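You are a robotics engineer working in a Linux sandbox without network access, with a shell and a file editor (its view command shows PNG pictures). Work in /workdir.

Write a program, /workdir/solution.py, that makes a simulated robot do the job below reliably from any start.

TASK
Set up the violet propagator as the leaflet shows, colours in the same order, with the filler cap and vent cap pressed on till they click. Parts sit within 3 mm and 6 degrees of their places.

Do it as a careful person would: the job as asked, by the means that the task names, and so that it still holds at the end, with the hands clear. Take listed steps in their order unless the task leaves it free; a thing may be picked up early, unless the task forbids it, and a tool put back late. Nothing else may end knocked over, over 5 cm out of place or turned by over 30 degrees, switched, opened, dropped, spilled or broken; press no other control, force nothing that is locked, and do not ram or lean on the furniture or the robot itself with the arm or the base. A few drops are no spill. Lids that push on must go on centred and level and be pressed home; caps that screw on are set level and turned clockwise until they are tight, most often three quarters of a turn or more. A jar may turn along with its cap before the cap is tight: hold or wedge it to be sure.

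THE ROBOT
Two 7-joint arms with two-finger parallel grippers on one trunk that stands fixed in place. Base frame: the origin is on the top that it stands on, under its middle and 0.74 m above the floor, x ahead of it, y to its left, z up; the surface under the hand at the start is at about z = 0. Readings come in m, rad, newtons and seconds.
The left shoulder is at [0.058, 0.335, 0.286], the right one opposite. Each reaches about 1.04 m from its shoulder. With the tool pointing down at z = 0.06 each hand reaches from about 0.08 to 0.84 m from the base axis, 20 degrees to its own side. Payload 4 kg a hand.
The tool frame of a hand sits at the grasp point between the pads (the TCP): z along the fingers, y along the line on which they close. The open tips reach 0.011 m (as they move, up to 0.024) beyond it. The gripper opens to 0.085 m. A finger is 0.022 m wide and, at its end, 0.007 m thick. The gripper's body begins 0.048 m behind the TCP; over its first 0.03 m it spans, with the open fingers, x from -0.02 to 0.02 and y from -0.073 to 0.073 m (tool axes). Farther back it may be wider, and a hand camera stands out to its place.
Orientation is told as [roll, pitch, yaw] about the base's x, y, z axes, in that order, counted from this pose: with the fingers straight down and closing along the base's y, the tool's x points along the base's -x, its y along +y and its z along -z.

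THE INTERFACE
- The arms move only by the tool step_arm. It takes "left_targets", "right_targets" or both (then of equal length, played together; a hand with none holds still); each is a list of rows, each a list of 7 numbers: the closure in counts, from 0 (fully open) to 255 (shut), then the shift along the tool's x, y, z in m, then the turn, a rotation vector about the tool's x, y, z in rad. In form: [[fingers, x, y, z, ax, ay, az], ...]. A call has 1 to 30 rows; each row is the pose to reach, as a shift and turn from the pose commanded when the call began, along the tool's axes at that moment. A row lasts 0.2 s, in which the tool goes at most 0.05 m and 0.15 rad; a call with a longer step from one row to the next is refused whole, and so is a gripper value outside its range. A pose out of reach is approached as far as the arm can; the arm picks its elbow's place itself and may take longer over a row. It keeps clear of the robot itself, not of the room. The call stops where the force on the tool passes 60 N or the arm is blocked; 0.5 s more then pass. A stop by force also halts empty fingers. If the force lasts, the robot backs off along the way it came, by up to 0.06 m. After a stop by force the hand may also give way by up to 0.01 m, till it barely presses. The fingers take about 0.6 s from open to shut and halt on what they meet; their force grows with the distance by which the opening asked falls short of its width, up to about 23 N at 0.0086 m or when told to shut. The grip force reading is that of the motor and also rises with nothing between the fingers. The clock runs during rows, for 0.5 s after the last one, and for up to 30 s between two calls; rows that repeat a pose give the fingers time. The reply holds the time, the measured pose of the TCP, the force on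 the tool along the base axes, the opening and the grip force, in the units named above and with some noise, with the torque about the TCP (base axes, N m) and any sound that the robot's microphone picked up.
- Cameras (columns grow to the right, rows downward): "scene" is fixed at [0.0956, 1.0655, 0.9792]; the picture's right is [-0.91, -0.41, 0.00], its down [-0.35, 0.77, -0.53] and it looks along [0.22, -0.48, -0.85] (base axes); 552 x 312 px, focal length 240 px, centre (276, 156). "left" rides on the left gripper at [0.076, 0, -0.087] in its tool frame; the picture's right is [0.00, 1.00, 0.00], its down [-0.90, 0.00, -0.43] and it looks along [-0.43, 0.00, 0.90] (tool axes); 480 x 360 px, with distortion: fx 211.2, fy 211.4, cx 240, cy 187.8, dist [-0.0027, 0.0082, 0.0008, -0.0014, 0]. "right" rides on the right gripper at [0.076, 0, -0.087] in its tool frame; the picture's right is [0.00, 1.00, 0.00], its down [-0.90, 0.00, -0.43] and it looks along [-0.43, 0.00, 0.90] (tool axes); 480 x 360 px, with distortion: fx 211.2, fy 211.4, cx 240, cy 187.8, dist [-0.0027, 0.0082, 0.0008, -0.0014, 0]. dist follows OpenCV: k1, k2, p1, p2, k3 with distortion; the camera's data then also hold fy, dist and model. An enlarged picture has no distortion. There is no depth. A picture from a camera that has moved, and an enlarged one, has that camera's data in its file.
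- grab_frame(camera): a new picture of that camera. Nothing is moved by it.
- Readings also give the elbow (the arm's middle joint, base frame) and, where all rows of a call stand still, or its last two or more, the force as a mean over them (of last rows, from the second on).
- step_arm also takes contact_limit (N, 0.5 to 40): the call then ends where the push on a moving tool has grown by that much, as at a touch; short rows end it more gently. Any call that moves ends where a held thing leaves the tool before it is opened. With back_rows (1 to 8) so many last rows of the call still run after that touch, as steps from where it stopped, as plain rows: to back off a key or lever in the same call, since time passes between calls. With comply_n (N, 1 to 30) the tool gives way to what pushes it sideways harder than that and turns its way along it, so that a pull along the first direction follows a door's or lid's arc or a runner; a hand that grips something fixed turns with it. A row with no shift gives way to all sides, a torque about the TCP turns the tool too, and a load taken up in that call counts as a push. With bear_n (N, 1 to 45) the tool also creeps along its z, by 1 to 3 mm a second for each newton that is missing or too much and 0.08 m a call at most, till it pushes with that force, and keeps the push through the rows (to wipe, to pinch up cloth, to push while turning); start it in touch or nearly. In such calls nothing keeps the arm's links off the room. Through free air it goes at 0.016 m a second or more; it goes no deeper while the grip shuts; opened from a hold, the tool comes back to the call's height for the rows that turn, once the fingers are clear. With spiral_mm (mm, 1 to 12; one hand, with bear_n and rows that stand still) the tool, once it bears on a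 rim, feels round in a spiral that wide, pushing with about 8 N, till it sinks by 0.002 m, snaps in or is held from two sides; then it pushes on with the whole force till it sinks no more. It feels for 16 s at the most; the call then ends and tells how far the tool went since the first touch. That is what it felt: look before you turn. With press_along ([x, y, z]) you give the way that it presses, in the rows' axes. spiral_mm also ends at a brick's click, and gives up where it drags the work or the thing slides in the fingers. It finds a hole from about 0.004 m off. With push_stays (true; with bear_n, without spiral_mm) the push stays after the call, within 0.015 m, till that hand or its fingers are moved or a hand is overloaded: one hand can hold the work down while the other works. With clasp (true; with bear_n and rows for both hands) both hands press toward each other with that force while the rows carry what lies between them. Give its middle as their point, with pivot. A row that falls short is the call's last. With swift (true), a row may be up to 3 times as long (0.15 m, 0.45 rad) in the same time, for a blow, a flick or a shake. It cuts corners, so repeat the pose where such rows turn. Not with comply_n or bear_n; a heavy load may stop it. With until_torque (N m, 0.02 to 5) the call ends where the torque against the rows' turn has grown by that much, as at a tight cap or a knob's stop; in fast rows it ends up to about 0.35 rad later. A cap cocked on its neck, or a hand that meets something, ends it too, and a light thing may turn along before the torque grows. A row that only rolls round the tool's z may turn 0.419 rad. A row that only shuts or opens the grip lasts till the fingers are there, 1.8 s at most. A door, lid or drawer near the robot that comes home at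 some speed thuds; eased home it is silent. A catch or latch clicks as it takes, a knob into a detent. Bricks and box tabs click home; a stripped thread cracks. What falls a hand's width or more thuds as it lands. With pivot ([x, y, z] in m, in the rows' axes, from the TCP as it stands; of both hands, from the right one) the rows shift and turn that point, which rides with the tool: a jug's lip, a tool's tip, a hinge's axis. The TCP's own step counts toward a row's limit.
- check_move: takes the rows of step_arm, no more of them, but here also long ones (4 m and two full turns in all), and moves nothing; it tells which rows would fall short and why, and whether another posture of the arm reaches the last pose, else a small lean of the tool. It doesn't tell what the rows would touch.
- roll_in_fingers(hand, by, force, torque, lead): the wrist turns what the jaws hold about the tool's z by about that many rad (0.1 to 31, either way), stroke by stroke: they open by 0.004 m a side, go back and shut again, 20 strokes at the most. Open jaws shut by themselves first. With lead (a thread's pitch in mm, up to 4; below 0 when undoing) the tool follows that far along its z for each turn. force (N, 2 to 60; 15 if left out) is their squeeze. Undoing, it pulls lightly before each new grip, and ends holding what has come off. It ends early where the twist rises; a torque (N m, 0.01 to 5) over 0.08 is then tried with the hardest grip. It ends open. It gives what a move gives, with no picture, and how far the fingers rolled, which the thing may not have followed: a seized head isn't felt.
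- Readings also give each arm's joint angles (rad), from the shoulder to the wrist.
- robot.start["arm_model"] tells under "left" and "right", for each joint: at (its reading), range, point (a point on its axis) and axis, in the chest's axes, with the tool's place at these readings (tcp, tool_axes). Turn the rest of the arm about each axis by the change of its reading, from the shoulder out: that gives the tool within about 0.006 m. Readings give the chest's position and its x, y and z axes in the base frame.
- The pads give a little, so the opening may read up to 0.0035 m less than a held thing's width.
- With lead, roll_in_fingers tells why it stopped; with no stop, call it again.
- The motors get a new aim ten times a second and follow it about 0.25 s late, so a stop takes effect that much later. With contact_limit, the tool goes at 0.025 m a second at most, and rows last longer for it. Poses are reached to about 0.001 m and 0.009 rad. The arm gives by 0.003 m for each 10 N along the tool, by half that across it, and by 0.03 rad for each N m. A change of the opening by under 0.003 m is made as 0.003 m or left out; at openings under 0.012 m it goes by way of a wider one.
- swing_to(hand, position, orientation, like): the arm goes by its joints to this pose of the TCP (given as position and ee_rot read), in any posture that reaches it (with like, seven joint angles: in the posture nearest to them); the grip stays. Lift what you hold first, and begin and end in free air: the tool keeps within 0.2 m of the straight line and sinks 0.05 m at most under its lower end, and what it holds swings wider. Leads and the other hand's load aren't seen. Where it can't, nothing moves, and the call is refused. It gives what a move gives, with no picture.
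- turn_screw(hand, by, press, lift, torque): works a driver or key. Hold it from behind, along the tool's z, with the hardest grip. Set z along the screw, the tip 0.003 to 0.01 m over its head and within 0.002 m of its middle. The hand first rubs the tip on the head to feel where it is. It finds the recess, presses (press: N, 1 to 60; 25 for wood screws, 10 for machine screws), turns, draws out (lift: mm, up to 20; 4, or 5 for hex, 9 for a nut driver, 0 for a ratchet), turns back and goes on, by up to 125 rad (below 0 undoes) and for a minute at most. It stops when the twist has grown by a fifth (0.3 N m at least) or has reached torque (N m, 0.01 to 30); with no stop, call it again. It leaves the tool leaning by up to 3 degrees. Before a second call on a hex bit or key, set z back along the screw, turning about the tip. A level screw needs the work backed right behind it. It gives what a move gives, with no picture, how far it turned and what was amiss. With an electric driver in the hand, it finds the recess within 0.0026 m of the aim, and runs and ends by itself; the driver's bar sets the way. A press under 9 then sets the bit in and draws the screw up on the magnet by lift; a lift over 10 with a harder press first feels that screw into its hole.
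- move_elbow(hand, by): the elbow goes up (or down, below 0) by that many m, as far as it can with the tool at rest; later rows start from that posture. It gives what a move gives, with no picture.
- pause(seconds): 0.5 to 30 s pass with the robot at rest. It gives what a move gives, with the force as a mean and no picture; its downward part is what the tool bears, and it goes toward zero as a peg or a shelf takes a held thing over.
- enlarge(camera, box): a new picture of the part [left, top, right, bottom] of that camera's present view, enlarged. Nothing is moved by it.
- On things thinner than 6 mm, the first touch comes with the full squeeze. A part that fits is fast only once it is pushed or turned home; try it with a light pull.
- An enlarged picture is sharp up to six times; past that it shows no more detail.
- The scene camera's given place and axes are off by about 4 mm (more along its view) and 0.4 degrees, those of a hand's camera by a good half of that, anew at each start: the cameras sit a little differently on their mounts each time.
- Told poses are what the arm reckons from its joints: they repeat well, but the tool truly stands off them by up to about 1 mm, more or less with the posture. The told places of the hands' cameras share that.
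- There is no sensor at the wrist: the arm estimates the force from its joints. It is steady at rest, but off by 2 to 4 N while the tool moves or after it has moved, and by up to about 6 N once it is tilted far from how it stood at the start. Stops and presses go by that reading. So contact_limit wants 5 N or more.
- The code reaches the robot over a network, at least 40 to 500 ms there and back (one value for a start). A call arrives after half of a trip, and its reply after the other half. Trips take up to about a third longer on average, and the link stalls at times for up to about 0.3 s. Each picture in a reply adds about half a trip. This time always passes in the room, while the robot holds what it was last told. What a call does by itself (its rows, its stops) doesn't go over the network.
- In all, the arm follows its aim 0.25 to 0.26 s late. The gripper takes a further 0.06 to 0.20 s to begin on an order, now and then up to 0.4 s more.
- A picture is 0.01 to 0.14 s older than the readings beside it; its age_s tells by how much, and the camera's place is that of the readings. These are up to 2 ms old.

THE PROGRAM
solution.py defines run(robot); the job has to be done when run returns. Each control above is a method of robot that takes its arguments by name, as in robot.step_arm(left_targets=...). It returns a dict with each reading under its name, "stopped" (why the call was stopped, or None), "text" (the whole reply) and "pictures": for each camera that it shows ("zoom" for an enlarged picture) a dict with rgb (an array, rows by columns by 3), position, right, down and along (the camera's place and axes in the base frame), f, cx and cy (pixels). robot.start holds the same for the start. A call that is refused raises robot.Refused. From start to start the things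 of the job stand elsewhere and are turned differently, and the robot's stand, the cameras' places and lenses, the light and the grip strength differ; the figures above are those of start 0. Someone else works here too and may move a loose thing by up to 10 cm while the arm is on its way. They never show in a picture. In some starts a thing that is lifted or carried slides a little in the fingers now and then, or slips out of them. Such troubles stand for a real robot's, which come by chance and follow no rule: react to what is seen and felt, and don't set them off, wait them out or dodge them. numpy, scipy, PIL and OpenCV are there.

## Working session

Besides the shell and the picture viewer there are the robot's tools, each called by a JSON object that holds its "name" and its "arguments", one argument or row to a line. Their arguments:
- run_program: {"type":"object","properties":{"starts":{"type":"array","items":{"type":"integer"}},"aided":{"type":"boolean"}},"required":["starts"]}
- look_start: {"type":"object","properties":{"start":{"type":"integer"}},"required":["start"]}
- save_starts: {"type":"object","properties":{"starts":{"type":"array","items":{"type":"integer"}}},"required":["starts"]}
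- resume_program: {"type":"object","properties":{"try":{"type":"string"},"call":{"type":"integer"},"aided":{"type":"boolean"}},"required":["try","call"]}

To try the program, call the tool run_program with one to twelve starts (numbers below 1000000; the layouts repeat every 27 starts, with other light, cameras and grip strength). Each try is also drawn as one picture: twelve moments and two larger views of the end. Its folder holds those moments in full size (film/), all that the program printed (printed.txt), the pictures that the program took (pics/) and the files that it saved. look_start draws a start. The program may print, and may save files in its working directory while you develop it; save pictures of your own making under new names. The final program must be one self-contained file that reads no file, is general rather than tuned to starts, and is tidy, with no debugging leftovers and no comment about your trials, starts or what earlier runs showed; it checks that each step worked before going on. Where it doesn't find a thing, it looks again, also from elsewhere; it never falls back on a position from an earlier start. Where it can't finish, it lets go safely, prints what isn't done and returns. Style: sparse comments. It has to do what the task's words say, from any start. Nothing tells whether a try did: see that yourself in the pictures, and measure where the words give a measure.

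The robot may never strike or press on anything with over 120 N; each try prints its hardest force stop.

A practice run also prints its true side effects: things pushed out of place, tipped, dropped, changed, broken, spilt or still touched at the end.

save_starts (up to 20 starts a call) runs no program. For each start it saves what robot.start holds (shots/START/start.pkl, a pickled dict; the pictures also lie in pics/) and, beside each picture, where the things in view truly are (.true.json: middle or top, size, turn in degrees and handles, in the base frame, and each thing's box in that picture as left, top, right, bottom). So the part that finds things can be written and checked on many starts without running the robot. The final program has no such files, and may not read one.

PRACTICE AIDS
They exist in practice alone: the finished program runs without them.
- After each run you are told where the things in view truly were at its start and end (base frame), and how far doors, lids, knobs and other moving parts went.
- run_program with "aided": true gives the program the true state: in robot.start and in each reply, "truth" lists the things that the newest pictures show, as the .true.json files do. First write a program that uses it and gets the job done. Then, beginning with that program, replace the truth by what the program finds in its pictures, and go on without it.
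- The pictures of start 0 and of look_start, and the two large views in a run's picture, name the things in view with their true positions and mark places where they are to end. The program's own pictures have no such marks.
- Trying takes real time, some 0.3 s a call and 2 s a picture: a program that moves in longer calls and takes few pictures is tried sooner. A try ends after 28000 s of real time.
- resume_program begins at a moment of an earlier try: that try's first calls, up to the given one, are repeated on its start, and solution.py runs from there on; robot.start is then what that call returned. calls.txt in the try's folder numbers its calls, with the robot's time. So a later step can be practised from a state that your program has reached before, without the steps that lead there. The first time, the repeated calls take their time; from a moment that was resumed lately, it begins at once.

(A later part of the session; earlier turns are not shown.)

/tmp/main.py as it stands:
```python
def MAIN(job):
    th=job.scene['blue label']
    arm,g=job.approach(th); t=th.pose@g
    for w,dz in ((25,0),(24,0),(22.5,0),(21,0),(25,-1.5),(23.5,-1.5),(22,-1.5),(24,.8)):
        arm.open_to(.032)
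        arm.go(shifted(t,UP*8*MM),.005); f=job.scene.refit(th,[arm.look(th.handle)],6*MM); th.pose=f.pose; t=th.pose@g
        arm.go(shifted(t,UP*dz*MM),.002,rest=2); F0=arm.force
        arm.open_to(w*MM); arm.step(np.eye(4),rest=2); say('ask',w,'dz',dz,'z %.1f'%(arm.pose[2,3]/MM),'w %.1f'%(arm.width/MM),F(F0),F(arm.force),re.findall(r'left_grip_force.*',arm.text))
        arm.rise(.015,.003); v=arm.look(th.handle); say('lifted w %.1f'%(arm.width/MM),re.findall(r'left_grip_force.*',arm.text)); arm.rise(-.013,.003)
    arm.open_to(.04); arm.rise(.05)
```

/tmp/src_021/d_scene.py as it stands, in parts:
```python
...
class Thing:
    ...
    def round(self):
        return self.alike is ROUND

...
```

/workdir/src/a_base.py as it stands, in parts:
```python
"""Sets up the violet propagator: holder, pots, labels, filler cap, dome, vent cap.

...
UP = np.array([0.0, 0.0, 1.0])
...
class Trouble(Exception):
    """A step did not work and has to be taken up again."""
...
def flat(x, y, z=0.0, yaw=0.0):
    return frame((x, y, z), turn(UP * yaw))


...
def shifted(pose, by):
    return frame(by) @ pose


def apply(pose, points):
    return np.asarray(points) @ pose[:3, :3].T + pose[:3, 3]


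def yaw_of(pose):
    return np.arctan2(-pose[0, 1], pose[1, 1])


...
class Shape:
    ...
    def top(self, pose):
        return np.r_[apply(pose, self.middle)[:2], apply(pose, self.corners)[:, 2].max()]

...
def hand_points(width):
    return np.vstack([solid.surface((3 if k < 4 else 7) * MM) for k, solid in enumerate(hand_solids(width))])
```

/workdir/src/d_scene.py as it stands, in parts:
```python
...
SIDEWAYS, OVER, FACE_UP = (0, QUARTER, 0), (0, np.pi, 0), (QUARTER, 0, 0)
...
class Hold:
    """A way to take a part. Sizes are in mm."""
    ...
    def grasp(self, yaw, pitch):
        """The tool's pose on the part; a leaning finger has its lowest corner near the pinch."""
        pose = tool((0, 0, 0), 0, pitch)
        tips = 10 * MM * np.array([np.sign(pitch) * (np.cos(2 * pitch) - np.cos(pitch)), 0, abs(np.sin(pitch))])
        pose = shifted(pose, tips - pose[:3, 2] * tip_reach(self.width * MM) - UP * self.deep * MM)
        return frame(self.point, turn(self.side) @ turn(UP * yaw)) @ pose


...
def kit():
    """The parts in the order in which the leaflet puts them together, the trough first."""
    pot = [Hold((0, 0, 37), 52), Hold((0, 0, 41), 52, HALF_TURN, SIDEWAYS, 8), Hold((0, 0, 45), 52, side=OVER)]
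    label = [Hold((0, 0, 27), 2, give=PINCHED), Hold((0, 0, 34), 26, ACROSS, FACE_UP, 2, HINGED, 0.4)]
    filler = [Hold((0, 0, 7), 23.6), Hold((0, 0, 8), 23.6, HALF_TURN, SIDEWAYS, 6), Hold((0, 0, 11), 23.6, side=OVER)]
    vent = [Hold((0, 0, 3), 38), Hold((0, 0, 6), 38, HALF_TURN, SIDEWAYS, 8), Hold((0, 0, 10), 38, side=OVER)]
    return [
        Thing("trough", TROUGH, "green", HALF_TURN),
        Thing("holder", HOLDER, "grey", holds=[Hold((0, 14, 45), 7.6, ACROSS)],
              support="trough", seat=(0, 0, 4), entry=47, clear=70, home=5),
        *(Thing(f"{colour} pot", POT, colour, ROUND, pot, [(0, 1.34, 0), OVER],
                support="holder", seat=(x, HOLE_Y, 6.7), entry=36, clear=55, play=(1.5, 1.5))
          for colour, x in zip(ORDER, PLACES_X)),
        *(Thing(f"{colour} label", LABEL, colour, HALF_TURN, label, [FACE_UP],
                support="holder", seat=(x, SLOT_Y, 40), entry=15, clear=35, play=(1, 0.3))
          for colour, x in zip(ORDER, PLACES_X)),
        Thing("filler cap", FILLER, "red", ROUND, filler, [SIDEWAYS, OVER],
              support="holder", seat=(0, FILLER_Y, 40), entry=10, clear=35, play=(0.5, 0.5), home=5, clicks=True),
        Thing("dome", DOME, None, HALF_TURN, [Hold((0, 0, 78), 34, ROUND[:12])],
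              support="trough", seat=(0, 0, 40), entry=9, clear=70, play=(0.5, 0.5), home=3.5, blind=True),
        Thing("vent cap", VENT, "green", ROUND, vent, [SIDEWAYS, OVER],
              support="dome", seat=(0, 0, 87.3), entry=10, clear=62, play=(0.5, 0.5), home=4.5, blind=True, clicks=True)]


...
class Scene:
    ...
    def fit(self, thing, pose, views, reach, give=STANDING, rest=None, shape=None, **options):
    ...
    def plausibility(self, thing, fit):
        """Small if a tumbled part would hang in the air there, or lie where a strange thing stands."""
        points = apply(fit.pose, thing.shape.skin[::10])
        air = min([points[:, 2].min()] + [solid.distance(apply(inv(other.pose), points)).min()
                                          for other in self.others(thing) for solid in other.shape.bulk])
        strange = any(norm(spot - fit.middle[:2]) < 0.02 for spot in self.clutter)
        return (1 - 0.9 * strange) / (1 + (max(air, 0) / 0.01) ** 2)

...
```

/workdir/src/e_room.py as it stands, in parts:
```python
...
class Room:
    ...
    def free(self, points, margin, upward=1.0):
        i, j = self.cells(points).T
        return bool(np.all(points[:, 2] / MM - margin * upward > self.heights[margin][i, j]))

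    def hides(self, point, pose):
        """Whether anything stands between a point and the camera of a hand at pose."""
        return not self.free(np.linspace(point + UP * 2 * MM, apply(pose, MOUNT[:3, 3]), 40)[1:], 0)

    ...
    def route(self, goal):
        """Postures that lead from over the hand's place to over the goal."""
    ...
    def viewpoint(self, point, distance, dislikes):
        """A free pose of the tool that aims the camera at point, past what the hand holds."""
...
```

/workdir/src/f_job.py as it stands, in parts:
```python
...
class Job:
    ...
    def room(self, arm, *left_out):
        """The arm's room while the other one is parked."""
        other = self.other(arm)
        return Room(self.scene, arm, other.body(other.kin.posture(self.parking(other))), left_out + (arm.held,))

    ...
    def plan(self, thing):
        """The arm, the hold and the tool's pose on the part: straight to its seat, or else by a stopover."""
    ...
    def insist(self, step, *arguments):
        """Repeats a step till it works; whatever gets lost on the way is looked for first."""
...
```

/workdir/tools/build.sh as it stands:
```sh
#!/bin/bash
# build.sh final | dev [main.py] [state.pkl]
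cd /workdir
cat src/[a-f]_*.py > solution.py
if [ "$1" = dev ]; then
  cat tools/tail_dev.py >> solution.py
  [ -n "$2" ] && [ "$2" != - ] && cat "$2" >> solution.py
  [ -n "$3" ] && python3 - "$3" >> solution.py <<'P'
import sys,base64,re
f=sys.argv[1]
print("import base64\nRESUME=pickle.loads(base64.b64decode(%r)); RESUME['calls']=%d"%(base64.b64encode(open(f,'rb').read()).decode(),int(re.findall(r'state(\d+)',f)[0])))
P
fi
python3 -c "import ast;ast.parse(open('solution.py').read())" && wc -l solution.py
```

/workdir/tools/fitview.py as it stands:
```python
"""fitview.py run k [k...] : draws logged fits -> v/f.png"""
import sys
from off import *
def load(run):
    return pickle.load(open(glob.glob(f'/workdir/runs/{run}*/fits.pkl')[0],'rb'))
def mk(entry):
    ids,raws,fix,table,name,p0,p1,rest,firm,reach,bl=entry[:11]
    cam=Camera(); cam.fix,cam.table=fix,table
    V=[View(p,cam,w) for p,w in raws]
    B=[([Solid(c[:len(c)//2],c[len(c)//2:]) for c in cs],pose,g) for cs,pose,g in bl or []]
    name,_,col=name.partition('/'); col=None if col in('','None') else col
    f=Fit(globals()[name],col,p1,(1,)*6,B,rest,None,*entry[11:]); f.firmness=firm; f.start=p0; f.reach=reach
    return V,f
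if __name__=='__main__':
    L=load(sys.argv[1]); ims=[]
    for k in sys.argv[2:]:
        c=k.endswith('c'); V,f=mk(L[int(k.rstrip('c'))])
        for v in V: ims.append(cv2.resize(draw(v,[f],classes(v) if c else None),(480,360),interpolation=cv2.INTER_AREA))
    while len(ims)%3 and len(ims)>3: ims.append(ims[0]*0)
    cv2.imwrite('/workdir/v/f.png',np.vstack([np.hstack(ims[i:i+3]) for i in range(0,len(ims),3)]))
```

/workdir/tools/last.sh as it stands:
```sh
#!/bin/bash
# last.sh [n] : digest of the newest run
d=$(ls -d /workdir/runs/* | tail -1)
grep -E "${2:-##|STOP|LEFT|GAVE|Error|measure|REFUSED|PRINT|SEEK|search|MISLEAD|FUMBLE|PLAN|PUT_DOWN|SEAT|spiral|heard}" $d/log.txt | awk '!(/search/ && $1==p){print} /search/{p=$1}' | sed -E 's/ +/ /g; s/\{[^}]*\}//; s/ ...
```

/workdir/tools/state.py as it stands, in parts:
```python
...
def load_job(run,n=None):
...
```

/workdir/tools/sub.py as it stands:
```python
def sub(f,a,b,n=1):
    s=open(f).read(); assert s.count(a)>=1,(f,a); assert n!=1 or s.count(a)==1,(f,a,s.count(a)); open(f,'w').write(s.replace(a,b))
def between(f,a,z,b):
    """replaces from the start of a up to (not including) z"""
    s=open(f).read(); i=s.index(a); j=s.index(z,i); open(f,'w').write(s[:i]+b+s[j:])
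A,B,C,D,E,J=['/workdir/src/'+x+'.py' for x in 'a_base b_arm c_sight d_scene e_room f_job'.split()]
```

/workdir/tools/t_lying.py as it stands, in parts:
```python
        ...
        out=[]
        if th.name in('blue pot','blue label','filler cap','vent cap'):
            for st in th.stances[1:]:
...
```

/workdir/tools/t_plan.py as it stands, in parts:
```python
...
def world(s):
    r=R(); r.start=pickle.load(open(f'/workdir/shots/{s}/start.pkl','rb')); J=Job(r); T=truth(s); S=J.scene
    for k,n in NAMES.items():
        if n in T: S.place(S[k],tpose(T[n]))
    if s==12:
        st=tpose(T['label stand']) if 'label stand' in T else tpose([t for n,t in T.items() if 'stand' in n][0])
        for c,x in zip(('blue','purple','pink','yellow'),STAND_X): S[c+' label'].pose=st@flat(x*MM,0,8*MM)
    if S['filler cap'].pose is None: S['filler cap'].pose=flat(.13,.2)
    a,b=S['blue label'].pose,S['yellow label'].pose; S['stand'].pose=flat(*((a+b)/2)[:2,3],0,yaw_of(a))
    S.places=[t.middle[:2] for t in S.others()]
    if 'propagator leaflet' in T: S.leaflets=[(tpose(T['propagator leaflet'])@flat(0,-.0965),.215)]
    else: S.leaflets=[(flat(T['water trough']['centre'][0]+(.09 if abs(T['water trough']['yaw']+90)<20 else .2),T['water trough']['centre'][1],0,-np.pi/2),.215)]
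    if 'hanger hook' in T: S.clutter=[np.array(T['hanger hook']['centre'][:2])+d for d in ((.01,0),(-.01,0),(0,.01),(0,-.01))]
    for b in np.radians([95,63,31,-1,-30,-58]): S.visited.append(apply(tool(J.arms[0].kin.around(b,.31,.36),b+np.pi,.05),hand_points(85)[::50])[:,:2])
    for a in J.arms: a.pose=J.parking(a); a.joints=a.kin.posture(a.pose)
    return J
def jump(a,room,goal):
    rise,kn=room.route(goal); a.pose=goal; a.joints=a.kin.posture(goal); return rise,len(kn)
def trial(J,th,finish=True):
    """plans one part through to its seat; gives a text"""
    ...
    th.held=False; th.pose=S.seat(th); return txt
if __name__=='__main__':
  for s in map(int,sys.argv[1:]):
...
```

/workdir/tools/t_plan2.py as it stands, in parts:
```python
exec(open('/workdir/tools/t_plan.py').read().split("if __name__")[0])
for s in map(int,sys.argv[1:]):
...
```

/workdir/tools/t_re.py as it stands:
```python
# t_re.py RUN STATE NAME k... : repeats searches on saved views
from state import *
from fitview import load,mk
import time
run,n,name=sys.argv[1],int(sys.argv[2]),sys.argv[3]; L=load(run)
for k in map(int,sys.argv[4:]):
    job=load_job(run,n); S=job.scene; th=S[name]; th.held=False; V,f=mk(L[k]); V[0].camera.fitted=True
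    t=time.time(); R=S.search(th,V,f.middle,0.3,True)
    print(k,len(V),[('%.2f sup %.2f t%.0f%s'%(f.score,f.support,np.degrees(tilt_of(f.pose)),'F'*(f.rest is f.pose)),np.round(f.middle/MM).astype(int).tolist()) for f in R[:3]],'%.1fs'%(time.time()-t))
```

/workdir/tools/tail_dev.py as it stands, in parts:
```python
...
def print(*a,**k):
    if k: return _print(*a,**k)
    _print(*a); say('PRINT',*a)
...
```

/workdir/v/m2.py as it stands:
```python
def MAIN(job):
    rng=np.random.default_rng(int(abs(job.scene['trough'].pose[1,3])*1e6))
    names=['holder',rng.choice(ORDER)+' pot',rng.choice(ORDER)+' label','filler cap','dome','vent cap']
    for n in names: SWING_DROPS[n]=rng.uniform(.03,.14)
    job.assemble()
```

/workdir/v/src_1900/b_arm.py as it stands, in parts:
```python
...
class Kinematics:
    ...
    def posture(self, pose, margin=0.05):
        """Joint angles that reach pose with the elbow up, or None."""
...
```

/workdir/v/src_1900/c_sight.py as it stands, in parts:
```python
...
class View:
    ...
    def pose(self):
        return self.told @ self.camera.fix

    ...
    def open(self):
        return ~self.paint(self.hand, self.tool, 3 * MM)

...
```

View /workdir/v/f.png

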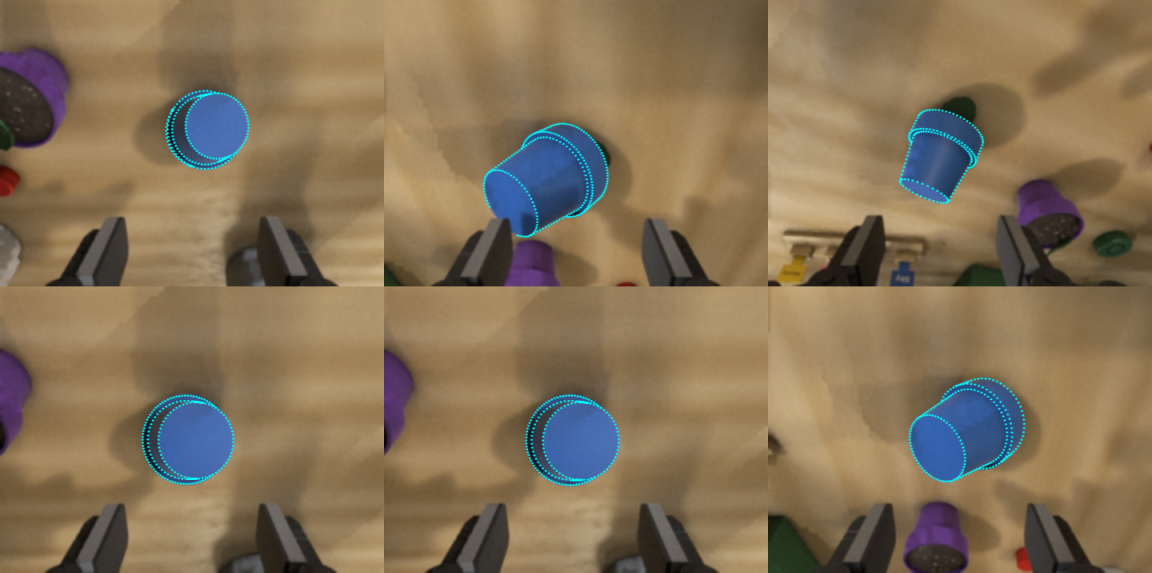

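```bash
cd /workdir/tools; python3 - <<'E'
exec(open('/workdir/tools/sub.py').read())
sub(D,''', Hold((0, 0, 45), 52, side=OVER)]''',''']''')
sub(D,'''pot, [(0, 1.34, 0), OVER],''','''pot, [(0, 1.34, 0), (0, 2.5, 0)],''')
sub(D,'''        """Small if a tumbled part would hang in the air there, or lie where a strange thing stands."""''','''        """Small if a tumbled part would hang in the air, stick in the table or lie where a strange thing stands."""''')
sub(D,'''        return (1 - 0.9 * strange) / (1 + (max(air, 0) / 0.01) ** 2)''','''        sunk = -apply(fit.pose, thing.shape.corners)[:, 2].min()
        return (1 - 0.9 * strange) / (1 + (max(air, 2 * sunk, 0) / 0.01) ** 2)''')
E
python3 t_re.py 033_start164 125 "blue pot" 152 162 177 237 355 > /tmp/f1.txt 2>&1 & python3 t_re.py 033_start163 491 "vent cap" 746 751 765 848 > /tmp/f2.txt 2>&1; wait; cat /tmp/f1.txt /tmp/f2.txt | cut -c1-190
cat > t3.py <<'E'
from state import *
import time
src=open('t_plan.py').read(); exec(src[src.index('def jump'):src.index("if __name__")])
J=load_job('033_start164',125); th=J.scene['blue pot']; J.left.held=None; th.held=False
for yaw in (0,1.5,3,4.5):
    th.stance=th.stances[2]; th.pose=flat(.212,.08,0,yaw)@th.stance; t=time.time(); print(trial(J,th),'%.0fs'%(time.time()-t))
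J=load_job('033_start163',509); th=J.scene['vent cap']; th.stance=th.upright; th.pose=flat(.363,.411); t=time.time(); print(trial(J,th),'%.0fs'%(time.time()-t))
J=load_job('033_start162',277); th=J.scene['blue label']
class Stop(Exception): pass
def park(a): 
    L=sys._getframe(1).f_locals; print('drag',L['cost'],L['arm'].name,np.round(L['way'],2),np.degrees(yaw_of(L['hand'])),np.arcsin(L['hand'][2,0])); th.pose=shifted(th.pose,L['way']); raise Trouble('dragged')
J.park=park; t=time.time(); p=th.pose
try: J.plan(th)
except Trouble as e: print(e,'%.0fs'%(time.time()-t))
print(trial(J,th))
E
python3 t3.py
```

```text
152 1 [('0.19 sup 0.61 t143F', [216, 92, 42]), ('0.16 sup 0.58 t143', [217, 92, 35]), ('0.15 sup 0.56 t143', [213, 89, 35])] 3.6s
162 2 [('0.47 sup 0.83 t143', [221, 78, 35]), ('0.11 sup 0.50 t143', [221, 80, 35]), ('0.01 sup 0.43 t147F', [213, 79, 22])] 6.1s
177 3 [('0.51 sup 0.83 t143', [220, 77, 34]), ('0.05 sup 0.41 t146F', [212, 71, 34]), ('0.04 sup 0.38 t149F', [219, 80, 34])] 13.2s
237 1 [('0.54 sup 0.84 t143', [220, 81, 35]), ('0.14 sup 0.55 t143', [216, 77, 35]), ('0.13 sup 0.53 t143', [216, 77, 35])] 1.8s
355 1 [('0.48 sup 0.82 t143', [220, 78, 35]), ('0.47 sup 0.82 t143', [220, 78, 35]), ('0.18 sup 0.60 t128F', [220, 85, 40])] 1.8s
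746 1 [('0.23 sup 0.89 t0', [363, 409, 6]), ('0.20 sup 0.87 t0', [363, 410, 6]), ('0.16 sup 0.57 t180', [362, 412, 6])] 2.8s
751 2 [('0.09 sup 0.92 t0', [363, 409, 6]), ('0.07 sup 0.58 t180', [366, 408, 7]), ('0.03 sup 0.92 t0', [363, 410, 6])] 3.2s
765 3 [('0.06 sup 0.87 t0', [364, 410, 6]), ('0.04 sup 0.87 t0', [364, 410, 6]), ('0.04 sup 0.65 t160F', [374, 409, 28])] 6.8s
848 3 [('0.26 sup 0.76 t0', [363, 411, 6]), ('0.06 sup 0.65 t174F', [364, 412, -1]), ('0.05 sup 0.41 t90', [362, 400, 19])] 8.8s
blp:h1 -0.48>put[0.37 0.59] t77>0.89 44s
blp:Rh1 -0.18>put[0.26 0.46] t77>-0.44 39s
blp:h1 -0.19>put[0.33 0.6 ] t77>-0.59 38s
blp:h1 -0.63>put[0.37 0.59] t77>0.89 37sTraceback (most recent call last):
  File "/workdir/tools/t3.py", line 7, in <module>
    J=load_job('033_start163',509); th=J.scene['vent cap']; th.stance=th.upright; th.pose=flat(.363,.411); t=time.time(); print(trial(J,th),'%.0fs'%(time.time()-t))
                                                                                                                                ~~~~~^^^^^^
  File "<string>", line 8, in trial
  File "/workdir/src/f_job.py", line 257, in plan
    self.drag(thing)
    ~~~~~~~~~^^^^^^^
  File "/workdir/src/f_job.py", line 276, in drag
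    arm.open_to(0)
    ~~~~~~~~~~~^^^
  File "/workdir/src/b_arm.py", line 140, in open_to
    self.step(np.eye(4), rest=1)
    ~~~~~~~~~^^^^^^^^^^^^^^^^^^^
  File "/workdir/src/b_arm.py", line 118, in step
    self.call("step_arm", **{f"{self.name}_targets": rows}, **options)
    ~~~~~~~~~^^^^^^^^^^^^^^^^^^^^^^^^^^^^^^^^^^^^^^^^^^^^^^^^^^^^^^^^^
  File "/workdir/src/b_arm.py", line 97, in call
    self.note(getattr(self.robot, control)(**arguments))
              ~~~~~~~^^^^^^^^^^^^^^^^^^^^^
AttributeError: 'Fake' object has no attribute 'step_arm'
```

```bash
cd /workdir/tools; cat > t3.py <<'E'
from state import *
import time
src=open('t_plan.py').read(); exec(src[src.index('def jump'):src.index("if __name__")])
def park(a): 
    L=sys._getframe(1).f_locals; print('drag',L['cost'],L['arm'].name,np.round(L['way'],2),np.degrees(yaw_of(L['hand'])),np.arcsin(L['hand'][2,0])); th.pose=shifted(th.pose,L['way']); raise Trouble('dragged')
for run,n,name in (('033_start163',509,'vent cap'),('033_start162',277,'blue label')):
    J=load_job(run,n); th=J.scene[name]
    if n==509:
        th.stance=th.upright; th.pose=flat(.363,.411); room=J.room(J.left,th)
        for yaw in (0,.2,-.2):
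            print([(bool(room.hides(th.shape.top(th.pose),h)),J.left.kin.posture(h) is not None,room.free(apply(h,hand_points(44))+UP*.002,0)) for p in (0,-.15,-.3,-.45) for h in [th.pose@th.holds[0].grasp(np.pi+yaw,p)]])
    J.park=park; t=time.time()
    try: J.plan(th)
    except Trouble as e: print(e,'%.0fs'%(time.time()-t))
    print(trial(J,th))
E
python3 t3.py
```

```text
[(True, True, False), (True, True, False), (True, True, False), (True, True, False)]
[(True, True, False), (True, True, False), (True, True, False), (True, True, False)]
[(True, True, False), (True, True, False), (True, True, False), (True, True, False)]
drag 3.958793693455298 right [-0.06 -0.06  0.  ] -135.00000000000006 0.8999999999999999
dragged 21s
vec:0.30(1.4,1.0)
drag 0.7255956053359895 right [-0.07  0.04  0.  ] -135.00000000000006 0.3
dragged 3s
bll:h1 0.60
```

```bash
cd /workdir/tools; cat > t4.py <<'E'
from state import *
J=load_job('033_start163',509); th=J.scene['vent cap']
th.stance=th.upright; th.pose=flat(.363,.411); room=J.room(J.left,th)
for yaw in (0,.3,-.3):
    print([(bool(room.hides(th.shape.top(th.pose),h)),np.round(J.left.kin.posture(h,-1)[[3,5,6]],2).tolist() if J.left.kin.posture(h,-1) is not None else None,room.free(apply(h,hand_points(44))+UP*.002,0)) for p in (0,-.15,-.3,-.45) for h in [th.pose@th.holds[0].grasp(yaw,p)]])
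print(J.left.kin.range.round(2).tolist())
E
python3 t4.py
```

```text
[(False, [2.29, 0.27, -2.88], False), (False, [2.44, 0.05, -1.34], False), (False, None, True), (False, None, True)]
[(False, [2.29, 0.27, 3.11], False), (False, [2.45, -0.01, -2.5], False), (False, None, True), (False, None, True)]
[(False, [2.29, 0.27, -2.58], False), (False, [2.42, 0.1, -1.37], False), (False, [2.54, -0.28, 3.09], True), (False, None, True)]
[[-3.05, 3.05], [-2.2, 2.2], [-3.05, 3.05], [0.03, 2.53], [-3.05, 3.05], [-2.04, 2.04], [-3.05, 3.05]]
```

```bash
cd /workdir; cat > v/m3.py <<'E'
def MAIN(job):
    a=job.left; t=a.held; a.held=None; t.held=False; t.lost=True; t.pose=flat(.319,.142,.07); a.closure=80
    job.insist(job.install,t)
E
sed -n '126,130p' runs/033_start164/calls.txt | cut -c1-120; tools/build.sh dev v/m3.py runs/033_start164/state125.pkl
```

```text
126 349.3 s step_arm
127 352.8 s step_arm
128 354.6 s step_arm
129 356.3 s step_arm
130 358.0 s swing_to
2098 solution.py
```

{"name": "resume_program", "arguments": {
  "try": "033_start164",
  "call": 128
}}

```text
start 164: the program ran to its end; ended at 521 s after 56 calls; force stops 0; side effects: none; picture: runs/034_start164/film.png
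truly, at the start (base frame, m): water trough middle [0.436, 0.361, 0.024], turned -88.0 degrees; pot holder middle [0.349, 0.603, 0.034], turned -2.0 degrees; pink pot middle [0.32, 0.235, 0.037], turned 95.0 degrees; pink plant label middle [0.403, 0.023, 0.03], turned -73.0 degrees; blue pot middle [0.251, 0.105, 0.037], turned 22.0 degrees; blue plant label middle [0.38, 0.1, 0.03], turned -73.0 degrees; yellow pot middle [0.177, 0.367, 0.037], turned 140.0 degrees; yellow plant label middle [0.414, -0.015, 0.03], turned -73.0 degrees; purple pot middle [0.241, 0.191, 0.037], turned -176.0 degrees; purple plant label middle [0.39, 0.061, 0.03], turned -73.0 degrees; clear dome middle [0.512, 0.772, 0.048], turned 167.0 degrees; filler cap middle [0.151, 0.255, 0.008], turned 77.0 degrees; vent cap middle [0.272, 0.322, 0.007], turned -1.0 degrees; propagator leaflet middle [0.636, 0.406, 0.133], turned -91.0 degrees; label stand middle [0.397, 0.042, 0.011], turned -73.0 degrees; hanger hook middle [0.395, -0.185, 0.071], turned -90.0 degrees
truly, at the end (base frame, m): water trough middle [0.436, 0.361, 0.024], turned -88.0 degrees; pot holder middle [0.436, 0.361, 0.038], turned -88.0 degrees; pink pot middle [0.445, 0.48, 0.048], turned 134.0 degrees; pink plant label middle [0.403, 0.023, 0.03], turned -73.0 degrees; blue pot middle [0.448, 0.41, 0.048], turned -118.0 degrees; blue plant label middle [0.38, 0.1, 0.03], turned -73.0 degrees; yellow pot middle [0.177, 0.367, 0.037], turned 140.0 degrees; yellow plant label middle [0.414, -0.015, 0.03], turned -73.0 degrees; purple pot middle [0.241, 0.191, 0.037], turned -176.0 degrees; purple plant label middle [0.39, 0.061, 0.03], turned -73.0 degrees; clear dome middle [0.512, 0.772, 0.048], turned 167.0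 degrees; filler cap middle [0.151, 0.255, 0.008], turned 77.0 degrees; vent cap middle [0.272, 0.322, 0.007], turned -1.0 degrees; hanger hook middle [0.395, -0.185, 0.071], turned -90.0 degrees
Not in place: yellow pot, purple pot, pink label, blue label, yellow label, purple label, filler cap, dome, vent cap.
```

```bash
cd /workdir; tools/last.sh 30; cat > v/m3.py <<'E'
def MAIN(job):
    job.insist(job.install,job.scene['blue label'])
E
tools/build.sh dev v/m3.py runs/033_start162/state277.pkl
```

```text
 125 354.6 SEEK blue pot
 128 358.0 search#17 blue pot score 0.41 sup 0.78 col 0.91 at [233.8,74.3,54.8] 166.4 tilt 143 
 130 364.3 search#31 blue pot score 0.61 sup 0.89 col 0.94 at [234.5,73.2,54.5] 164.4 tilt 143 
 132 374.9 search#49 blue pot score 0.68 sup 0.90 col 0.96 at [234.4,73.2,54.4] 164.1 tilt 143 
 132 374.9 PLAN blue pot left hold 1 yaw -4 pitch -11 inpart 133 19.5s
 136 407.4 measure#54 blue pot score 0.64 sup 0.86 col 0.98 at [234.7,73.3,53.3] 164.6 tilt 143 chg [0.9,-0.3,0.7]
 142 417.1 PUT_DOWN left
 150 459.7 LEFT -0.6 of 55.0 blue pot
 152 463.4 PLAN blue pot left hold 0 yaw 180 pitch -35 inpart 43 0.5s
 159 477.3 measure#58 blue pot score 0.54 sup 0.87 col 0.66 at [328.8,606.7,18.2] -0.5 tilt 77 chg [-0.7,-0.3,0.8]
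 171 501.3 measure#64 holder score 0.73 sup 0.90 col 1.00 at [437.4,361.4,3.8] -87.4 chg [-0.2,-0.,-0.5]
 175 510.7 LEFT 0.6 of 39.9 blue pot
 178 513.7 SEAT blue pot True
 181 521.2 PRINT Not in place: yellow pot, purple pot, pink label, blue label, yellow label, purple label, filler cap, dome, vent cap.
2097 solution.py
```

{"name": "resume_program", "arguments": {
  "try": "033_start162",
  "call": 277
}}

```text
start 162: the program ran to its end; ended at 745 s after 45 calls; force stops 0; side effects: none; picture: runs/035_start162/film.png
truly, at the start (base frame, m): water trough middle [0.247, 0.51, 0.024], turned -179.0 degrees; pot holder middle [0.458, 0.791, 0.034], turned -1.0 degrees; pink pot middle [0.317, 0.257, 0.037], turned 30.0 degrees; pink plant label middle [0.42, 0.192, 0.03], turned -99.0 degrees; blue pot middle [0.631, 0.157, 0.037], turned -62.0 degrees; blue plant label middle [0.433, 0.271, 0.03], turned -99.0 degrees; yellow pot middle [0.312, 0.351, 0.037], turned -43.0 degrees; yellow plant label middle [0.414, 0.152, 0.03], turned -99.0 degrees; purple pot middle [0.198, 0.349, 0.037], turned -34.0 degrees; purple plant label middle [0.425, 0.231, 0.03], turned -99.0 degrees; clear dome middle [0.253, 0.963, 0.048], turned -8.0 degrees; filler cap middle [0.248, 0.742, 0.008], turned -116.0 degrees; vent cap middle [0.415, 0.691, 0.007], turned -111.0 degrees; propagator leaflet middle [0.596, 0.506, 0.133], turned -94.0 degrees; hanger hook middle [0.395, 0.015, 0.071], turned -90.0 degrees; hook block middle [0.395, 0.015, 0.01], turned -90.0 degrees
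truly, at the end (base frame, m): water trough middle [0.247, 0.51, 0.024], turned -179.0 degrees; pot holder middle [0.248, 0.511, 0.038], turned -179.0 degrees; pink pot middle [0.366, 0.499, 0.048], turned 130.0 degrees; pink plant label middle [0.365, 0.549, 0.066], turned 1.0 degrees; blue pot middle [0.296, 0.499, 0.048], turned 23.0 degrees; blue plant label middle [0.295, 0.547, 0.066], turned -179.0 degrees; yellow pot middle [0.201, 0.496, 0.048], turned 4.0 degrees; yellow plant label middle [0.413, 0.152, 0.03], turned -99.0 degrees; purple pot middle [0.131, 0.495, 0.048], turned 86.0 degrees; purple plant label middle [0.425, 0.231, 0.03], turned -99.0 degrees; clear dome middle [0.253, 0.963, 0.048], turned -8.0 degrees; filler cap middle [0.248, 0.742, 0.008], turned -116.0 degrees; vent cap middle [0.415, 0.691, 0.007], turned -111.0 degrees; nectar dish middle [0.35, -0.37, 0.048], turned -90.0 degrees
Trying again: no hand can get at the blue label.
Not in place: yellow label, purple label, filler cap, dome, vent cap.
```

```bash
cd /workdir; tools/last.sh 30 'STOP|LEFT|GAVE|Error|measure|REFUSED|PRINT|SEEK|search|PLAN|PUT_DOWN|SEAT|bear_n'
```

```text
 285 663.0 LEFT -0.8 of 30.0 tips
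 286 667.8 r step_arm  moved [-66.2,40.8,-0.2] z 27.7 F [1.4,-2.2,8.3] w 0.0 
 287 669.0 PRINT Trying again: no hand can get at the blue label.
 287 669.0 SEEK blue label
 291 677.7 search#7 blue label score 0.41 sup 0.90 col 0.84 at [381.8,397.1,1.] 38.7 tilt 90 
 293 682.5 search#19 blue label score 0.41 sup 0.85 col 0.86 at [381.5,397.3,1.4] 135.7 tilt 90 
 295 688.5 search#31 blue label score 0.33 sup 0.84 col 0.88 at [381.4,397.3,1.5] 44.9 tilt 90 
 295 688.5 PLAN blue label left hold 1 yaw -70 pitch 34 inpart 56 0.2s
 300 705.6 measure#36 blue label score 0.66 sup 0.88 col 0.92 at [381.6,397.4,1.1] 43.8 tilt 90 chg [0.2,-0.4,-0.]
 313 724.7 measure#42 holder score 0.54 sup 0.82 col 0.98 at [248.,512.1,4.6] -178.7 chg [-0.5,-0.8,0.4]
 316 735.0 LEFT 0.1 of 19.2 blue label
 319 737.8 SEAT blue label True
 322 744.7 PRINT Not in place: yellow label, purple label, filler cap, dome, vent cap.
```

```bash
cd /workdir; tools/build.sh dev v/m2.py
```

```text
2098 solution.py
```

{"name": "run_program", "arguments": {
  "starts": [165,167,168]
}}

```text
start 165: the program ran to its end; ended at 613 s after 274 calls; force stops 0; side effects: none; picture: runs/036_start165/film.png
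truly, at the start (base frame, m): water trough middle [0.448, 0.532, 0.024], turned -92.0 degrees; pot holder middle [0.311, 0.779, 0.034], turned 3.0 degrees; pink pot middle [0.298, 0.362, 0.037], turned 122.0 degrees; pink plant label middle [0.466, 0.242, 0.03], turned -101.0 degrees; blue pot middle [0.148, 0.501, 0.037], turned -107.0 degrees; blue plant label middle [0.481, 0.32, 0.03], turned -101.0 degrees; yellow pot middle [0.316, 0.229, 0.037], turned -28.0 degrees; yellow plant label middle [0.458, 0.202, 0.03], turned -101.0 degrees; purple pot middle [0.17, 0.311, 0.037], turned 47.0 degrees; purple plant label middle [0.472, 0.281, 0.03], turned -101.0 degrees; clear dome middle [0.312, 0.973, 0.048], turned 170.0 degrees; filler cap middle [0.176, 0.608, 0.008], turned 5.0 degrees; vent cap middle [0.342, 0.597, 0.007], turned -96.0 degrees; hanger hook middle [0.395, 0.015, 0.071], turned -90.0 degrees; hook block middle [0.395, 0.015, 0.01], turned -90.0 degrees; ant moat middle [0.285, 0.015, 0.013], turned -90.0 degrees
truly, at the end (base frame, m): water trough middle [0.448, 0.532, 0.024], turned -92.0 degrees; pot holder middle [0.448, 0.533, 0.038], turned -92.0 degrees; pink pot middle [0.467, 0.65, 0.048], turned 164.0 degrees; pink plant label middle [0.43, 0.253, 0.005], turned -99.0 degrees; blue pot middle [0.464, 0.58, 0.048], turned 153.0 degrees; blue plant label middle [0.482, 0.32, 0.03], turned -101.0 degrees; yellow pot middle [0.461, 0.484, 0.048], turned -13.0 degrees; yellow plant label middle [0.458, 0.198, 0.03], turned -101.0 degrees; purple pot middle [0.458, 0.414, 0.048], turned 11.0 degrees; purple plant label middle [0.474, 0.282, 0.03], turned -101.0 degrees; clear dome middle [0.312, 0.973, 0.048], turned 170.0 degrees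; filler cap middle [0.176, 0.608, 0.008], turned 5.0 degrees; vent cap middle [0.342, 0.597, 0.007], turned -96.0 degrees; nectar dish middle [0.35, -0.37, 0.048], turned -90.0 degrees
Trying again: the holder is not where it was.
Trying again: the yellow pot is not where it was.
Trying again: the pink label is not where it was.
Trying again: there is no place for the pink label.
Trying again: there is no place for the pink label.
Trying again: there is no place for the pink label.
Trying again: there is no place for the pink label.
Trying again: there is no place for the pink label.
Trying again: there is no place for the pink label.
Trying again: there is no place for the pink label.
Not in place: pink label, blue label, yellow label, purple label, filler cap, dome, vent cap.

start 167: the program ran to its end; ended at 1073 s after 418 calls; force stops 0; side effects: none; picture: runs/036_start167/film.png
truly, at the start (base frame, m): water trough middle [0.339, 0.663, 0.024], turned -90.0 degrees; pot holder middle [0.328, 0.923, 0.034], turned 2.0 degrees; pink pot middle [0.17, 0.595, 0.037], turned -63.0 degrees; pink plant label middle [0.275, 0.298, 0.03], turned -86.0 degrees; blue pot middle [0.172, 0.311, 0.037], turned -9.0 degrees; blue plant label middle [0.27, 0.377, 0.03], turned -86.0 degrees; yellow pot middle [0.185, 0.39, 0.037], turned 166.0 degrees; yellow plant label middle [0.278, 0.258, 0.03], turned -86.0 degrees; purple pot middle [0.004, 0.478, 0.037], turned 131.0 degrees; purple plant label middle [0.271, 0.337, 0.03], turned -86.0 degrees; clear dome middle [0.293, 1.105, 0.048], turned -13.0 degrees; filler cap middle [0.082, 0.661, 0.008], turned -139.0 degrees; vent cap middle [0.211, 0.506, 0.007], turned 15.0 degrees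; propagator leaflet middle [0.536, 0.621, 0.133], turned -90.0 degrees; hanger hook middle [0.295, 0.115, 0.071], turned -90.0 degrees; hook block middle [0.295, 0.115, 0.01], turned -90.0 degrees
truly, at the end (base frame, m): water trough middle [0.339, 0.663, 0.024], turned -90.0 degrees; pot holder middle [0.338, 0.98, 0.034], turned -8.0 degrees; pink pot middle [0.17, 0.595, 0.037], turned -63.0 degrees; pink plant label middle [0.275, 0.298, 0.03], turned -86.0 degrees; blue pot middle [0.172, 0.311, 0.037], turned -9.0 degrees; blue plant label middle [0.27, 0.377, 0.03], turned -86.0 degrees; yellow pot middle [0.185, 0.39, 0.037], turned 166.0 degrees; yellow plant label middle [0.278, 0.258, 0.03], turned -86.0 degrees; purple pot middle [0.004, 0.478, 0.037], turned 131.0 degrees; purple plant label middle [0.271, 0.337, 0.03], turned -86.0 degrees; clear dome middle [0.293, 1.106, 0.048], turned -13.0 degrees; filler cap middle [0.082, 0.661, 0.008], turned -139.0 degrees; vent cap middle [0.211, 0.506, 0.007], turned 15.0 degrees; nectar dish middle [0.25, -0.27, 0.048], turned -90.0 degrees
Trying again: the holder is not where it was.
Trying again: the holder is nowhere to be seen.
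Trying again: the holder is nowhere to be seen.
Trying again: the holder is nowhere to be seen.
Trying again: the holder is nowhere to be seen.
Trying again: the holder is nowhere to be seen.
Trying again: the holder is nowhere to be seen.
Trying again: the holder is nowhere to be seen.
Not in place: holder, pink pot, blue pot, yellow pot, purple pot, pink label, blue label, yellow label, purple label, filler cap, dome, vent cap.

start 168: the program ran to its end; ended at 1930 s after 769 calls; force stops 0; side effects: none; picture: runs/036_start168/film.png
truly, at the start (base frame, m): water trough middle [0.393, 0.193, 0.024], turned -86.0 degrees; pot holder middle [0.271, 0.472, 0.034], turned 14.0 degrees; pink pot middle [0.102, 0.212, 0.037], turned 37.0 degrees; pink plant label middle [0.4, -0.143, 0.03], turned -117.0 degrees; blue pot middle [0.127, -0.113, 0.037], turned 104.0 degrees; blue plant label middle [0.436, -0.072, 0.03], turned -117.0 degrees; yellow pot middle [0.252, 0.133, 0.037], turned -50.0 degrees; yellow plant label middle [0.382, -0.179, 0.03], turned -117.0 degrees; purple pot middle [0.209, -0.056, 0.037], turned 121.0 degrees; purple plant label middle [0.417, -0.107, 0.03], turned -117.0 degrees; clear dome middle [0.337, 0.657, 0.048], turned 177.0 degrees; filler cap middle [0.156, 0.014, 0.008], turned -49.0 degrees; vent cap middle [0.299, -0.049, 0.007], turned -47.0 degrees; label stand middle [0.408, -0.125, 0.011], turned -117.0 degrees; propagator leaflet middle [0.581, 0.2, 0.133], turned -90.0 degrees; hanger hook middle [0.345, -0.335, 0.071], turned -90.0 degrees
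truly, at the end (base frame, m): water trough middle [0.392, 0.19, 0.024], turned -86.0 degrees; pot holder middle [0.392, 0.189, 0.038], turned -86.0 degrees; pink pot middle [0.398, 0.309, 0.048], turned -106.0 degrees; pink plant label middle [0.346, 0.304, 0.066], turned -86.0 degrees; blue pot middle [0.402, 0.238, 0.048], turned -179.0 degrees; blue plant label middle [0.355, 0.235, 0.066], turned -86.0 degrees; yellow pot middle [0.409, 0.142, 0.048], turned 24.0 degrees; yellow plant label middle [0.358, 0.139, 0.066], turned -86.0 degrees; purple pot middle [0.414, 0.073, 0.048], turned 163.0 degrees; purple plant label middle [0.364, 0.07, 0.066], turned -86.0 degrees; clear dome middle [0.391, 0.189, 0.088], turned 94.0 degrees; filler cap middle [0.358, 0.187, 0.052], turned -144.0 degrees; vent cap middle [0.391, 0.189, 0.134], turned -39.0 degrees; hanger hook middle [0.345, -0.335, 0.071], turned -90.0 degrees; ant moat middle [0.235, -0.335, 0.013], turned -90.0 degrees; hook block middle [0.345, -0.335, 0.01], turned -90.0 degrees
Trying again: the holder is not where it was.
Trying again: the pink pot is not where it was.
Trying again: the pink label is not where it was.
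Trying again: the pink label cannot be set in as it is held.
Trying again: no hand can get at the pink label.
Trying again: the pink label cannot be set in as it is held.
Trying again: no hand can get at the pink label.
Trying again: the filler cap is not where it was.
Trying again: the filler cap is not where it was.
Trying again: the dome is not where it was.
Trying again: the dome is nowhere to be seen.
Trying again: the vent cap is not where it was.
The propagator is set up.
```

```bash
cd /workdir; cat > tools/dg.sh <<'E'
#!/bin/bash
# dg.sh RUN FROM_REGEX n [regex]
grep -E "${4:-STOP|GAVE|Error|REFUSED|PRINT|SEEK|search|FUMBLE|PUT_DOWN|PLAN|measure|LEFT}" /workdir/runs/$1/log.txt | awk '!(/search/ && $1==p){print} /search/{p=$1}' | sed -E 's/ +/ /g; s/Trying again: //' | cut -c1-125 | sed -n "/$2/,\$p" | head -$3
E
chmod +x tools/dg.sh; tools/dg.sh 036_start165 "FUMBLE pink label" 22; echo; tools/dg.sh 036_start167 FUMBLE 22; echo; tools/dg.sh 036_start168 "FUMBLE pink label" 100 'STOP|PRINT|FUMBLE|PUT_DOWN|PLAN|GRIP pink l' | head -44
```

```text
 245 542.1 FUMBLE pink label at [480.,279.,105.]
 246 545.8 STOP step_arm [465.8,241.8,154.5] [479.9,280.7,155.5] w 7.9
 247 545.8 PRINT the pink label is not where it was.
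 247 545.8 SEEK pink label
 250 548.4 search#291 pink label score 0.29 sup 0.78 col 1.00 at [452.5,249.,1.] 110.7 tilt 90 
 253 555.8 search#301 pink label score 0.35 sup 0.74 col 0.99 at [452.8,248.8,1.1] 114.5 tilt 90 
 256 566.5 search#313 pink label score 0.37 sup 0.75 col 0.97 at [452.,248.7,1.1] 139.2 tilt 90 
 256 566.5 PLAN pink label left hold 1 yaw 172 pitch -26 inpart 116 1.7s
 262 582.1 measure#318 pink label score 0.17 sup 0.56 col 0.90 at [453.,247.5,1.4] -166.1 tilt 90 chg [1.1,0.2,-1.1][-0.,-1.7
 268 588.6 PUT_DOWN left
 268 588.6 PRINT there is no place for the pink label.
 268 588.6 PUT_DOWN left
 268 588.6 PRINT there is no place for the pink label.
 268 588.6 PUT_DOWN left
 268 588.6 PRINT there is no place for the pink label.
 268 588.6 PUT_DOWN left
 268 588.6 PRINT there is no place for the pink label.
 268 588.6 PUT_DOWN left
 268 588.6 PRINT there is no place for the pink label.
 268 588.6 PUT_DOWN left
 268 588.6 PRINT there is no place for the pink label.
 268 588.6 PUT_DOWN left

 60 175.8 FUMBLE holder at [336.,901.,159.]
 61 179.8 STOP step_arm [326.3,935.9,203.6] [338.1,912.9,227.6] w 14.0
 62 179.8 PRINT the holder is not where it was.
 62 179.8 SEEK holder
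 67 187.7 search#66 holder score 0.52 sup 0.83 col 0.96 at [336.,978.4,-0.1] -8.2 tilt 0 
 94 237.1 search#-1 holder score 0.27 sup 0.70 col 0.92 at [334.8,976.1,-0.1] -8.3 tilt 0 
 98 254.5 search#72 holder score 0.51 sup 0.83 col 0.97 at [336.7,978.2,-0.1] -8.2 tilt 0 
 102 266.5 search#78 holder score 0.54 sup 0.85 col 0.98 at [336.4,978.3,-0.1] -8.2 tilt 0 
 107 277.7 search#84 holder score 0.53 sup 0.84 col 0.96 at [336.4,978.2,-0.1] -8.1 tilt 0 
 109 284.2 PRINT the holder is nowhere to be seen.
 109 284.2 SEEK holder
 111 288.5 search#90 holder score 0.54 sup 0.84 col 0.95 at [336.1,978.1,-0.1] -8.1 tilt 0 
 124 314.9 search#95 holder score 0.01 sup 0.22 col 1.00 at [681.1,221.4,10.7] 95.0 tilt 27 free
 128 327.8 search#106 holder score 0.00 sup 0.19 col 1.00 at [683.7,232.8,-0.] 90.1 tilt 0 
 130 331.9 search#112 holder score 0.01 sup 0.21 col 1.00 at [683.7,248.1,-0.] 90.1 tilt 0 
 134 350.2 search#118 holder score 0.00 sup 0.16 col 1.00 at [683.9,295.7,0.] 90.0 tilt 0 
 140 372.1 search#119 holder score 0.00 sup 0.27 col 0.89 at [4.8,-60.7,41.9] -85.2 tilt 7 free
 142 375.8 search#130 holder score 0.01 sup 0.24 col 0.89 at [145.4,224.3,-0.] -50.1 tilt 0 
 144 381.3 search#134 holder score 0.02 sup 0.31 col 0.86 at [11.7,-93.3,0.] -84.1 tilt 0 
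 150 403.5 search#139 holder score 0.01 sup 0.30 col 0.87 at [79.7,426.1,11.9] -98.4 tilt 8 free
 152 409.7 search#145 holder score 0.01 sup 0.34 col 0.60 at [-52.,-49.8,-27.1] 34.3 tilt 6 free
 154 414.6 search#150 holder score 0.00 sup 0.21 col 0.79 at [10.3,445.4,1.1] -67.2 tilt 0 

 228 495.6 FUMBLE pink label at [445.,-25.,93.]
 229 500.5 STOP step_arm [399.1,-144.1,124.7] [445.7,-25.4,143.1] w 8.1
 230 500.5 PRINT the pink label is not where it was.
 238 519.7 PLAN pink label left hold 1 yaw 161 pitch 39 inpart 64 2.2s
 251 543.3 GRIP pink label [0.1,-0.2,-0.] [-0.5,3.1,-0.1]
 251 543.3 PUT_DOWN left
 259 570.2 PLAN pink label left hold 1 yaw 0 pitch 52 inpart 38 0.2s
 270 582.5 GRIP pink label [-0.6,-0.3,1.2] [0.,-0.,0.7]
 276 595.2 GRIP pink label [-1.3,0.,1.9] [-0.,1.,-0.4]
 278 598.9 GRIP pink label [-0.2,0.,0.3] [-0.,1.2,-0.1]
 280 600.4 GRIP pink label [-0.3,-0.,0.4] [0.,0.9,0.]
 282 604.7 PRINT the pink label cannot be set in as it is held.
 282 604.7 PUT_DOWN left
 290 626.6 PRINT no hand can get at the pink label.
 297 648.5 PLAN pink label left hold 1 yaw 0 pitch 52 inpart 38 0.2s
 309 670.5 GRIP pink label [0.,-0.2,1.1] [-0.7,-0.5,0.9]
 315 683.0 GRIP pink label [-1.2,-0.1,1.7] [0.3,1.2,0.4]
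 317 686.8 GRIP pink label [-0.2,0.,0.2] [0.,-0.1,-0.1]
 319 688.3 GRIP pink label [-0.2,-0.,0.3] [-0.,0.7,-0.1]
 321 692.2 PRINT the pink label cannot be set in as it is held.
 321 692.2 PUT_DOWN left
 336 733.9 PRINT no hand can get at the pink label.
 342 750.1 PLAN pink label left hold 1 yaw 0 pitch 52 inpart 38 0.1s
 354 775.7 GRIP pink label [0.1,-0.1,1.6] [-1.8,0.1,1.5]
 360 788.0 GRIP pink label [-0.1,-0.1,0.4] [-0.,-0.7,0.1]
 362 791.7 GRIP pink label [-2.6,-0.1,3.4] [-0.5,8.8,-0.4]
 364 793.5 GRIP pink label [-0.3,0.,0.3] [0.1,1.2,-0.2]
 366 795.1 GRIP pink label [-0.2,0.,0.2] [-0.,0.7,0.]
 373 809.1 PLAN blue label left hold 0 yaw 64 pitch 0 inpart 0 0.2s
 395 842.2 PLAN yellow label left hold 0 yaw 63 pitch 0 inpart 0 0.2s
 418 872.7 PLAN purple label left hold 0 yaw 63 pitch 0 inpart 0 0.2s
 439 899.1 PLAN filler cap left hold 0 yaw 81 pitch -0 inpart 0 1.3s
 450 913.1 FUMBLE filler cap at [240.,48.,67.]
 451 918.8 STOP step_arm [156.8,12.3,66.5] [239.4,46.5,97.] w 28.8
 452 918.8 PRINT the filler cap is not where it was.
 460 938.4 PLAN filler cap left hold 2 yaw 84 pitch -34 inpart 146 24.8s
 471 987.9 PUT_DOWN left
 476 1021.0 PLAN filler cap left hold 2 yaw 90 pitch -35 inpart 146 24.0s
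 486 1054.9 PUT_DOWN left
 491 1088.1 PLAN filler cap left hold 2 yaw 90 pitch -34 inpart 146 27.0s
 501 1125.2 PUT_DOWN left
 507 1165.2 PLAN filler cap left hold 1 yaw -45 pitch 0 inpart 90 27.5s
 518 1208.3 PRINT the filler cap is not where it was.
 524 1227.3 PLAN filler cap left hold 1 yaw 135 pitch -0 inpart 90 23.8s
```

```bash
cd /workdir; ls runs/036_start165/state2* runs/036_start167/state* runs/036_start168/state[45]* | xargs -n1 basename | xargs; sed -n '/ 256 .*PLAN/,/ 268 .*PUT/p' runs/036_start165/log.txt | cut -c1-170 | sed -E 's/ +/ /g'; cd tools; cat > t3.py <<'E'
from state import *
J=load_job('036_start167'); th=J.scene['holder']; J.left.held=None; th.held=False; J.left.width=.014
th.pose=flat(.336,.901,.159,0); spot=np.array([.336,.978,.034]); room=J.room(J.left)
print(room.backs, np.round(J.left.pose[:3,3],2))
for d in (.34,.287):
    try:
        p=room.viewpoint(spot,d,[]); print(d,np.round(p[:3,3],2),np.degrees(yaw_of(p)),np.arcsin(p[2,0])); print(room.route(p)[0]); J.left.pose=p; J.left.joints=J.left.kin.posture(p)
    except NoWay as e: print(d,e)
E
python3 t3.py
```

```text
state210.pkl state222.pkl state233.pkl state244.pkl state256.pkl state268.pkl state047.pkl state059.pkl state405.pkl state418.pkl state428.pkl state439.pkl state450.pkl state460.pkl state471.pkl state476.pkl state486.pkl state491.pkl state501.pkl state507.pkl state524.pkl state534.pkl state539.pkl state549.pkl state554.pkl state579.pkl state593.pkl
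 256 566.5 PLAN pink label left hold 1 yaw 172 pitch -26 inpart 116 1.7s
 262 582.1 measure#318 pink label score 0.17 sup 0.56 col 0.90 at [453.,247.5,1.4] -166.1 tilt 90 chg [1.1,0.2,-1.1][-0.,-1.7,-0.1]
 264 585.6 l step_arm {'contact_limit': 8} moved [0.8,1.2,-12.1] z 24.9 F [0.2,-1.,2.4] w 46.0 
 265 585.6 fit#325 pink label sup 0.71 col 0.93 at [452.4,250.5,0.8] -1.2 chg [-2.8,-0.5,1.][0.,3.5,0.2] 
 266 587.0 l step_arm {} moved [0.5,-0.9,1.9] z 26.8 F [1.7,-1.,3.] w 26.0 
 268 588.6 fit#326 pink label sup 0.86 col 0.91 at [450.4,249.3,43.7] 81.4 chg [-0.4,7.6,1.8][11.6,1.,0.2] 
 268 588.6 fit#327 pink label sup 0.85 col 0.91 at [450.4,249.3,43.7] 81.3 chg [-0.4,7.6,1.7][11.6,1.,0.3] 
 268 588.6 GRIP pink label [-1.3,0.2,-0.2] [-0.7,11.6,-0.8]
 268 588.6 STATE after take pink label
 268 588.6 PUT_DOWN left
[(array([ 0.99993789, -0.0111451 ]), np.float64(0.5515532396043843)), (array([ 0.99982691, -0.01860486]), np.float64(0.5483085665972409))] [0.33 0.94 0.1 ]
0.34 [0.34 0.94 0.27] -90.00000000000001 0.25
0.16
0.287 the left arm finds no place to look from
```

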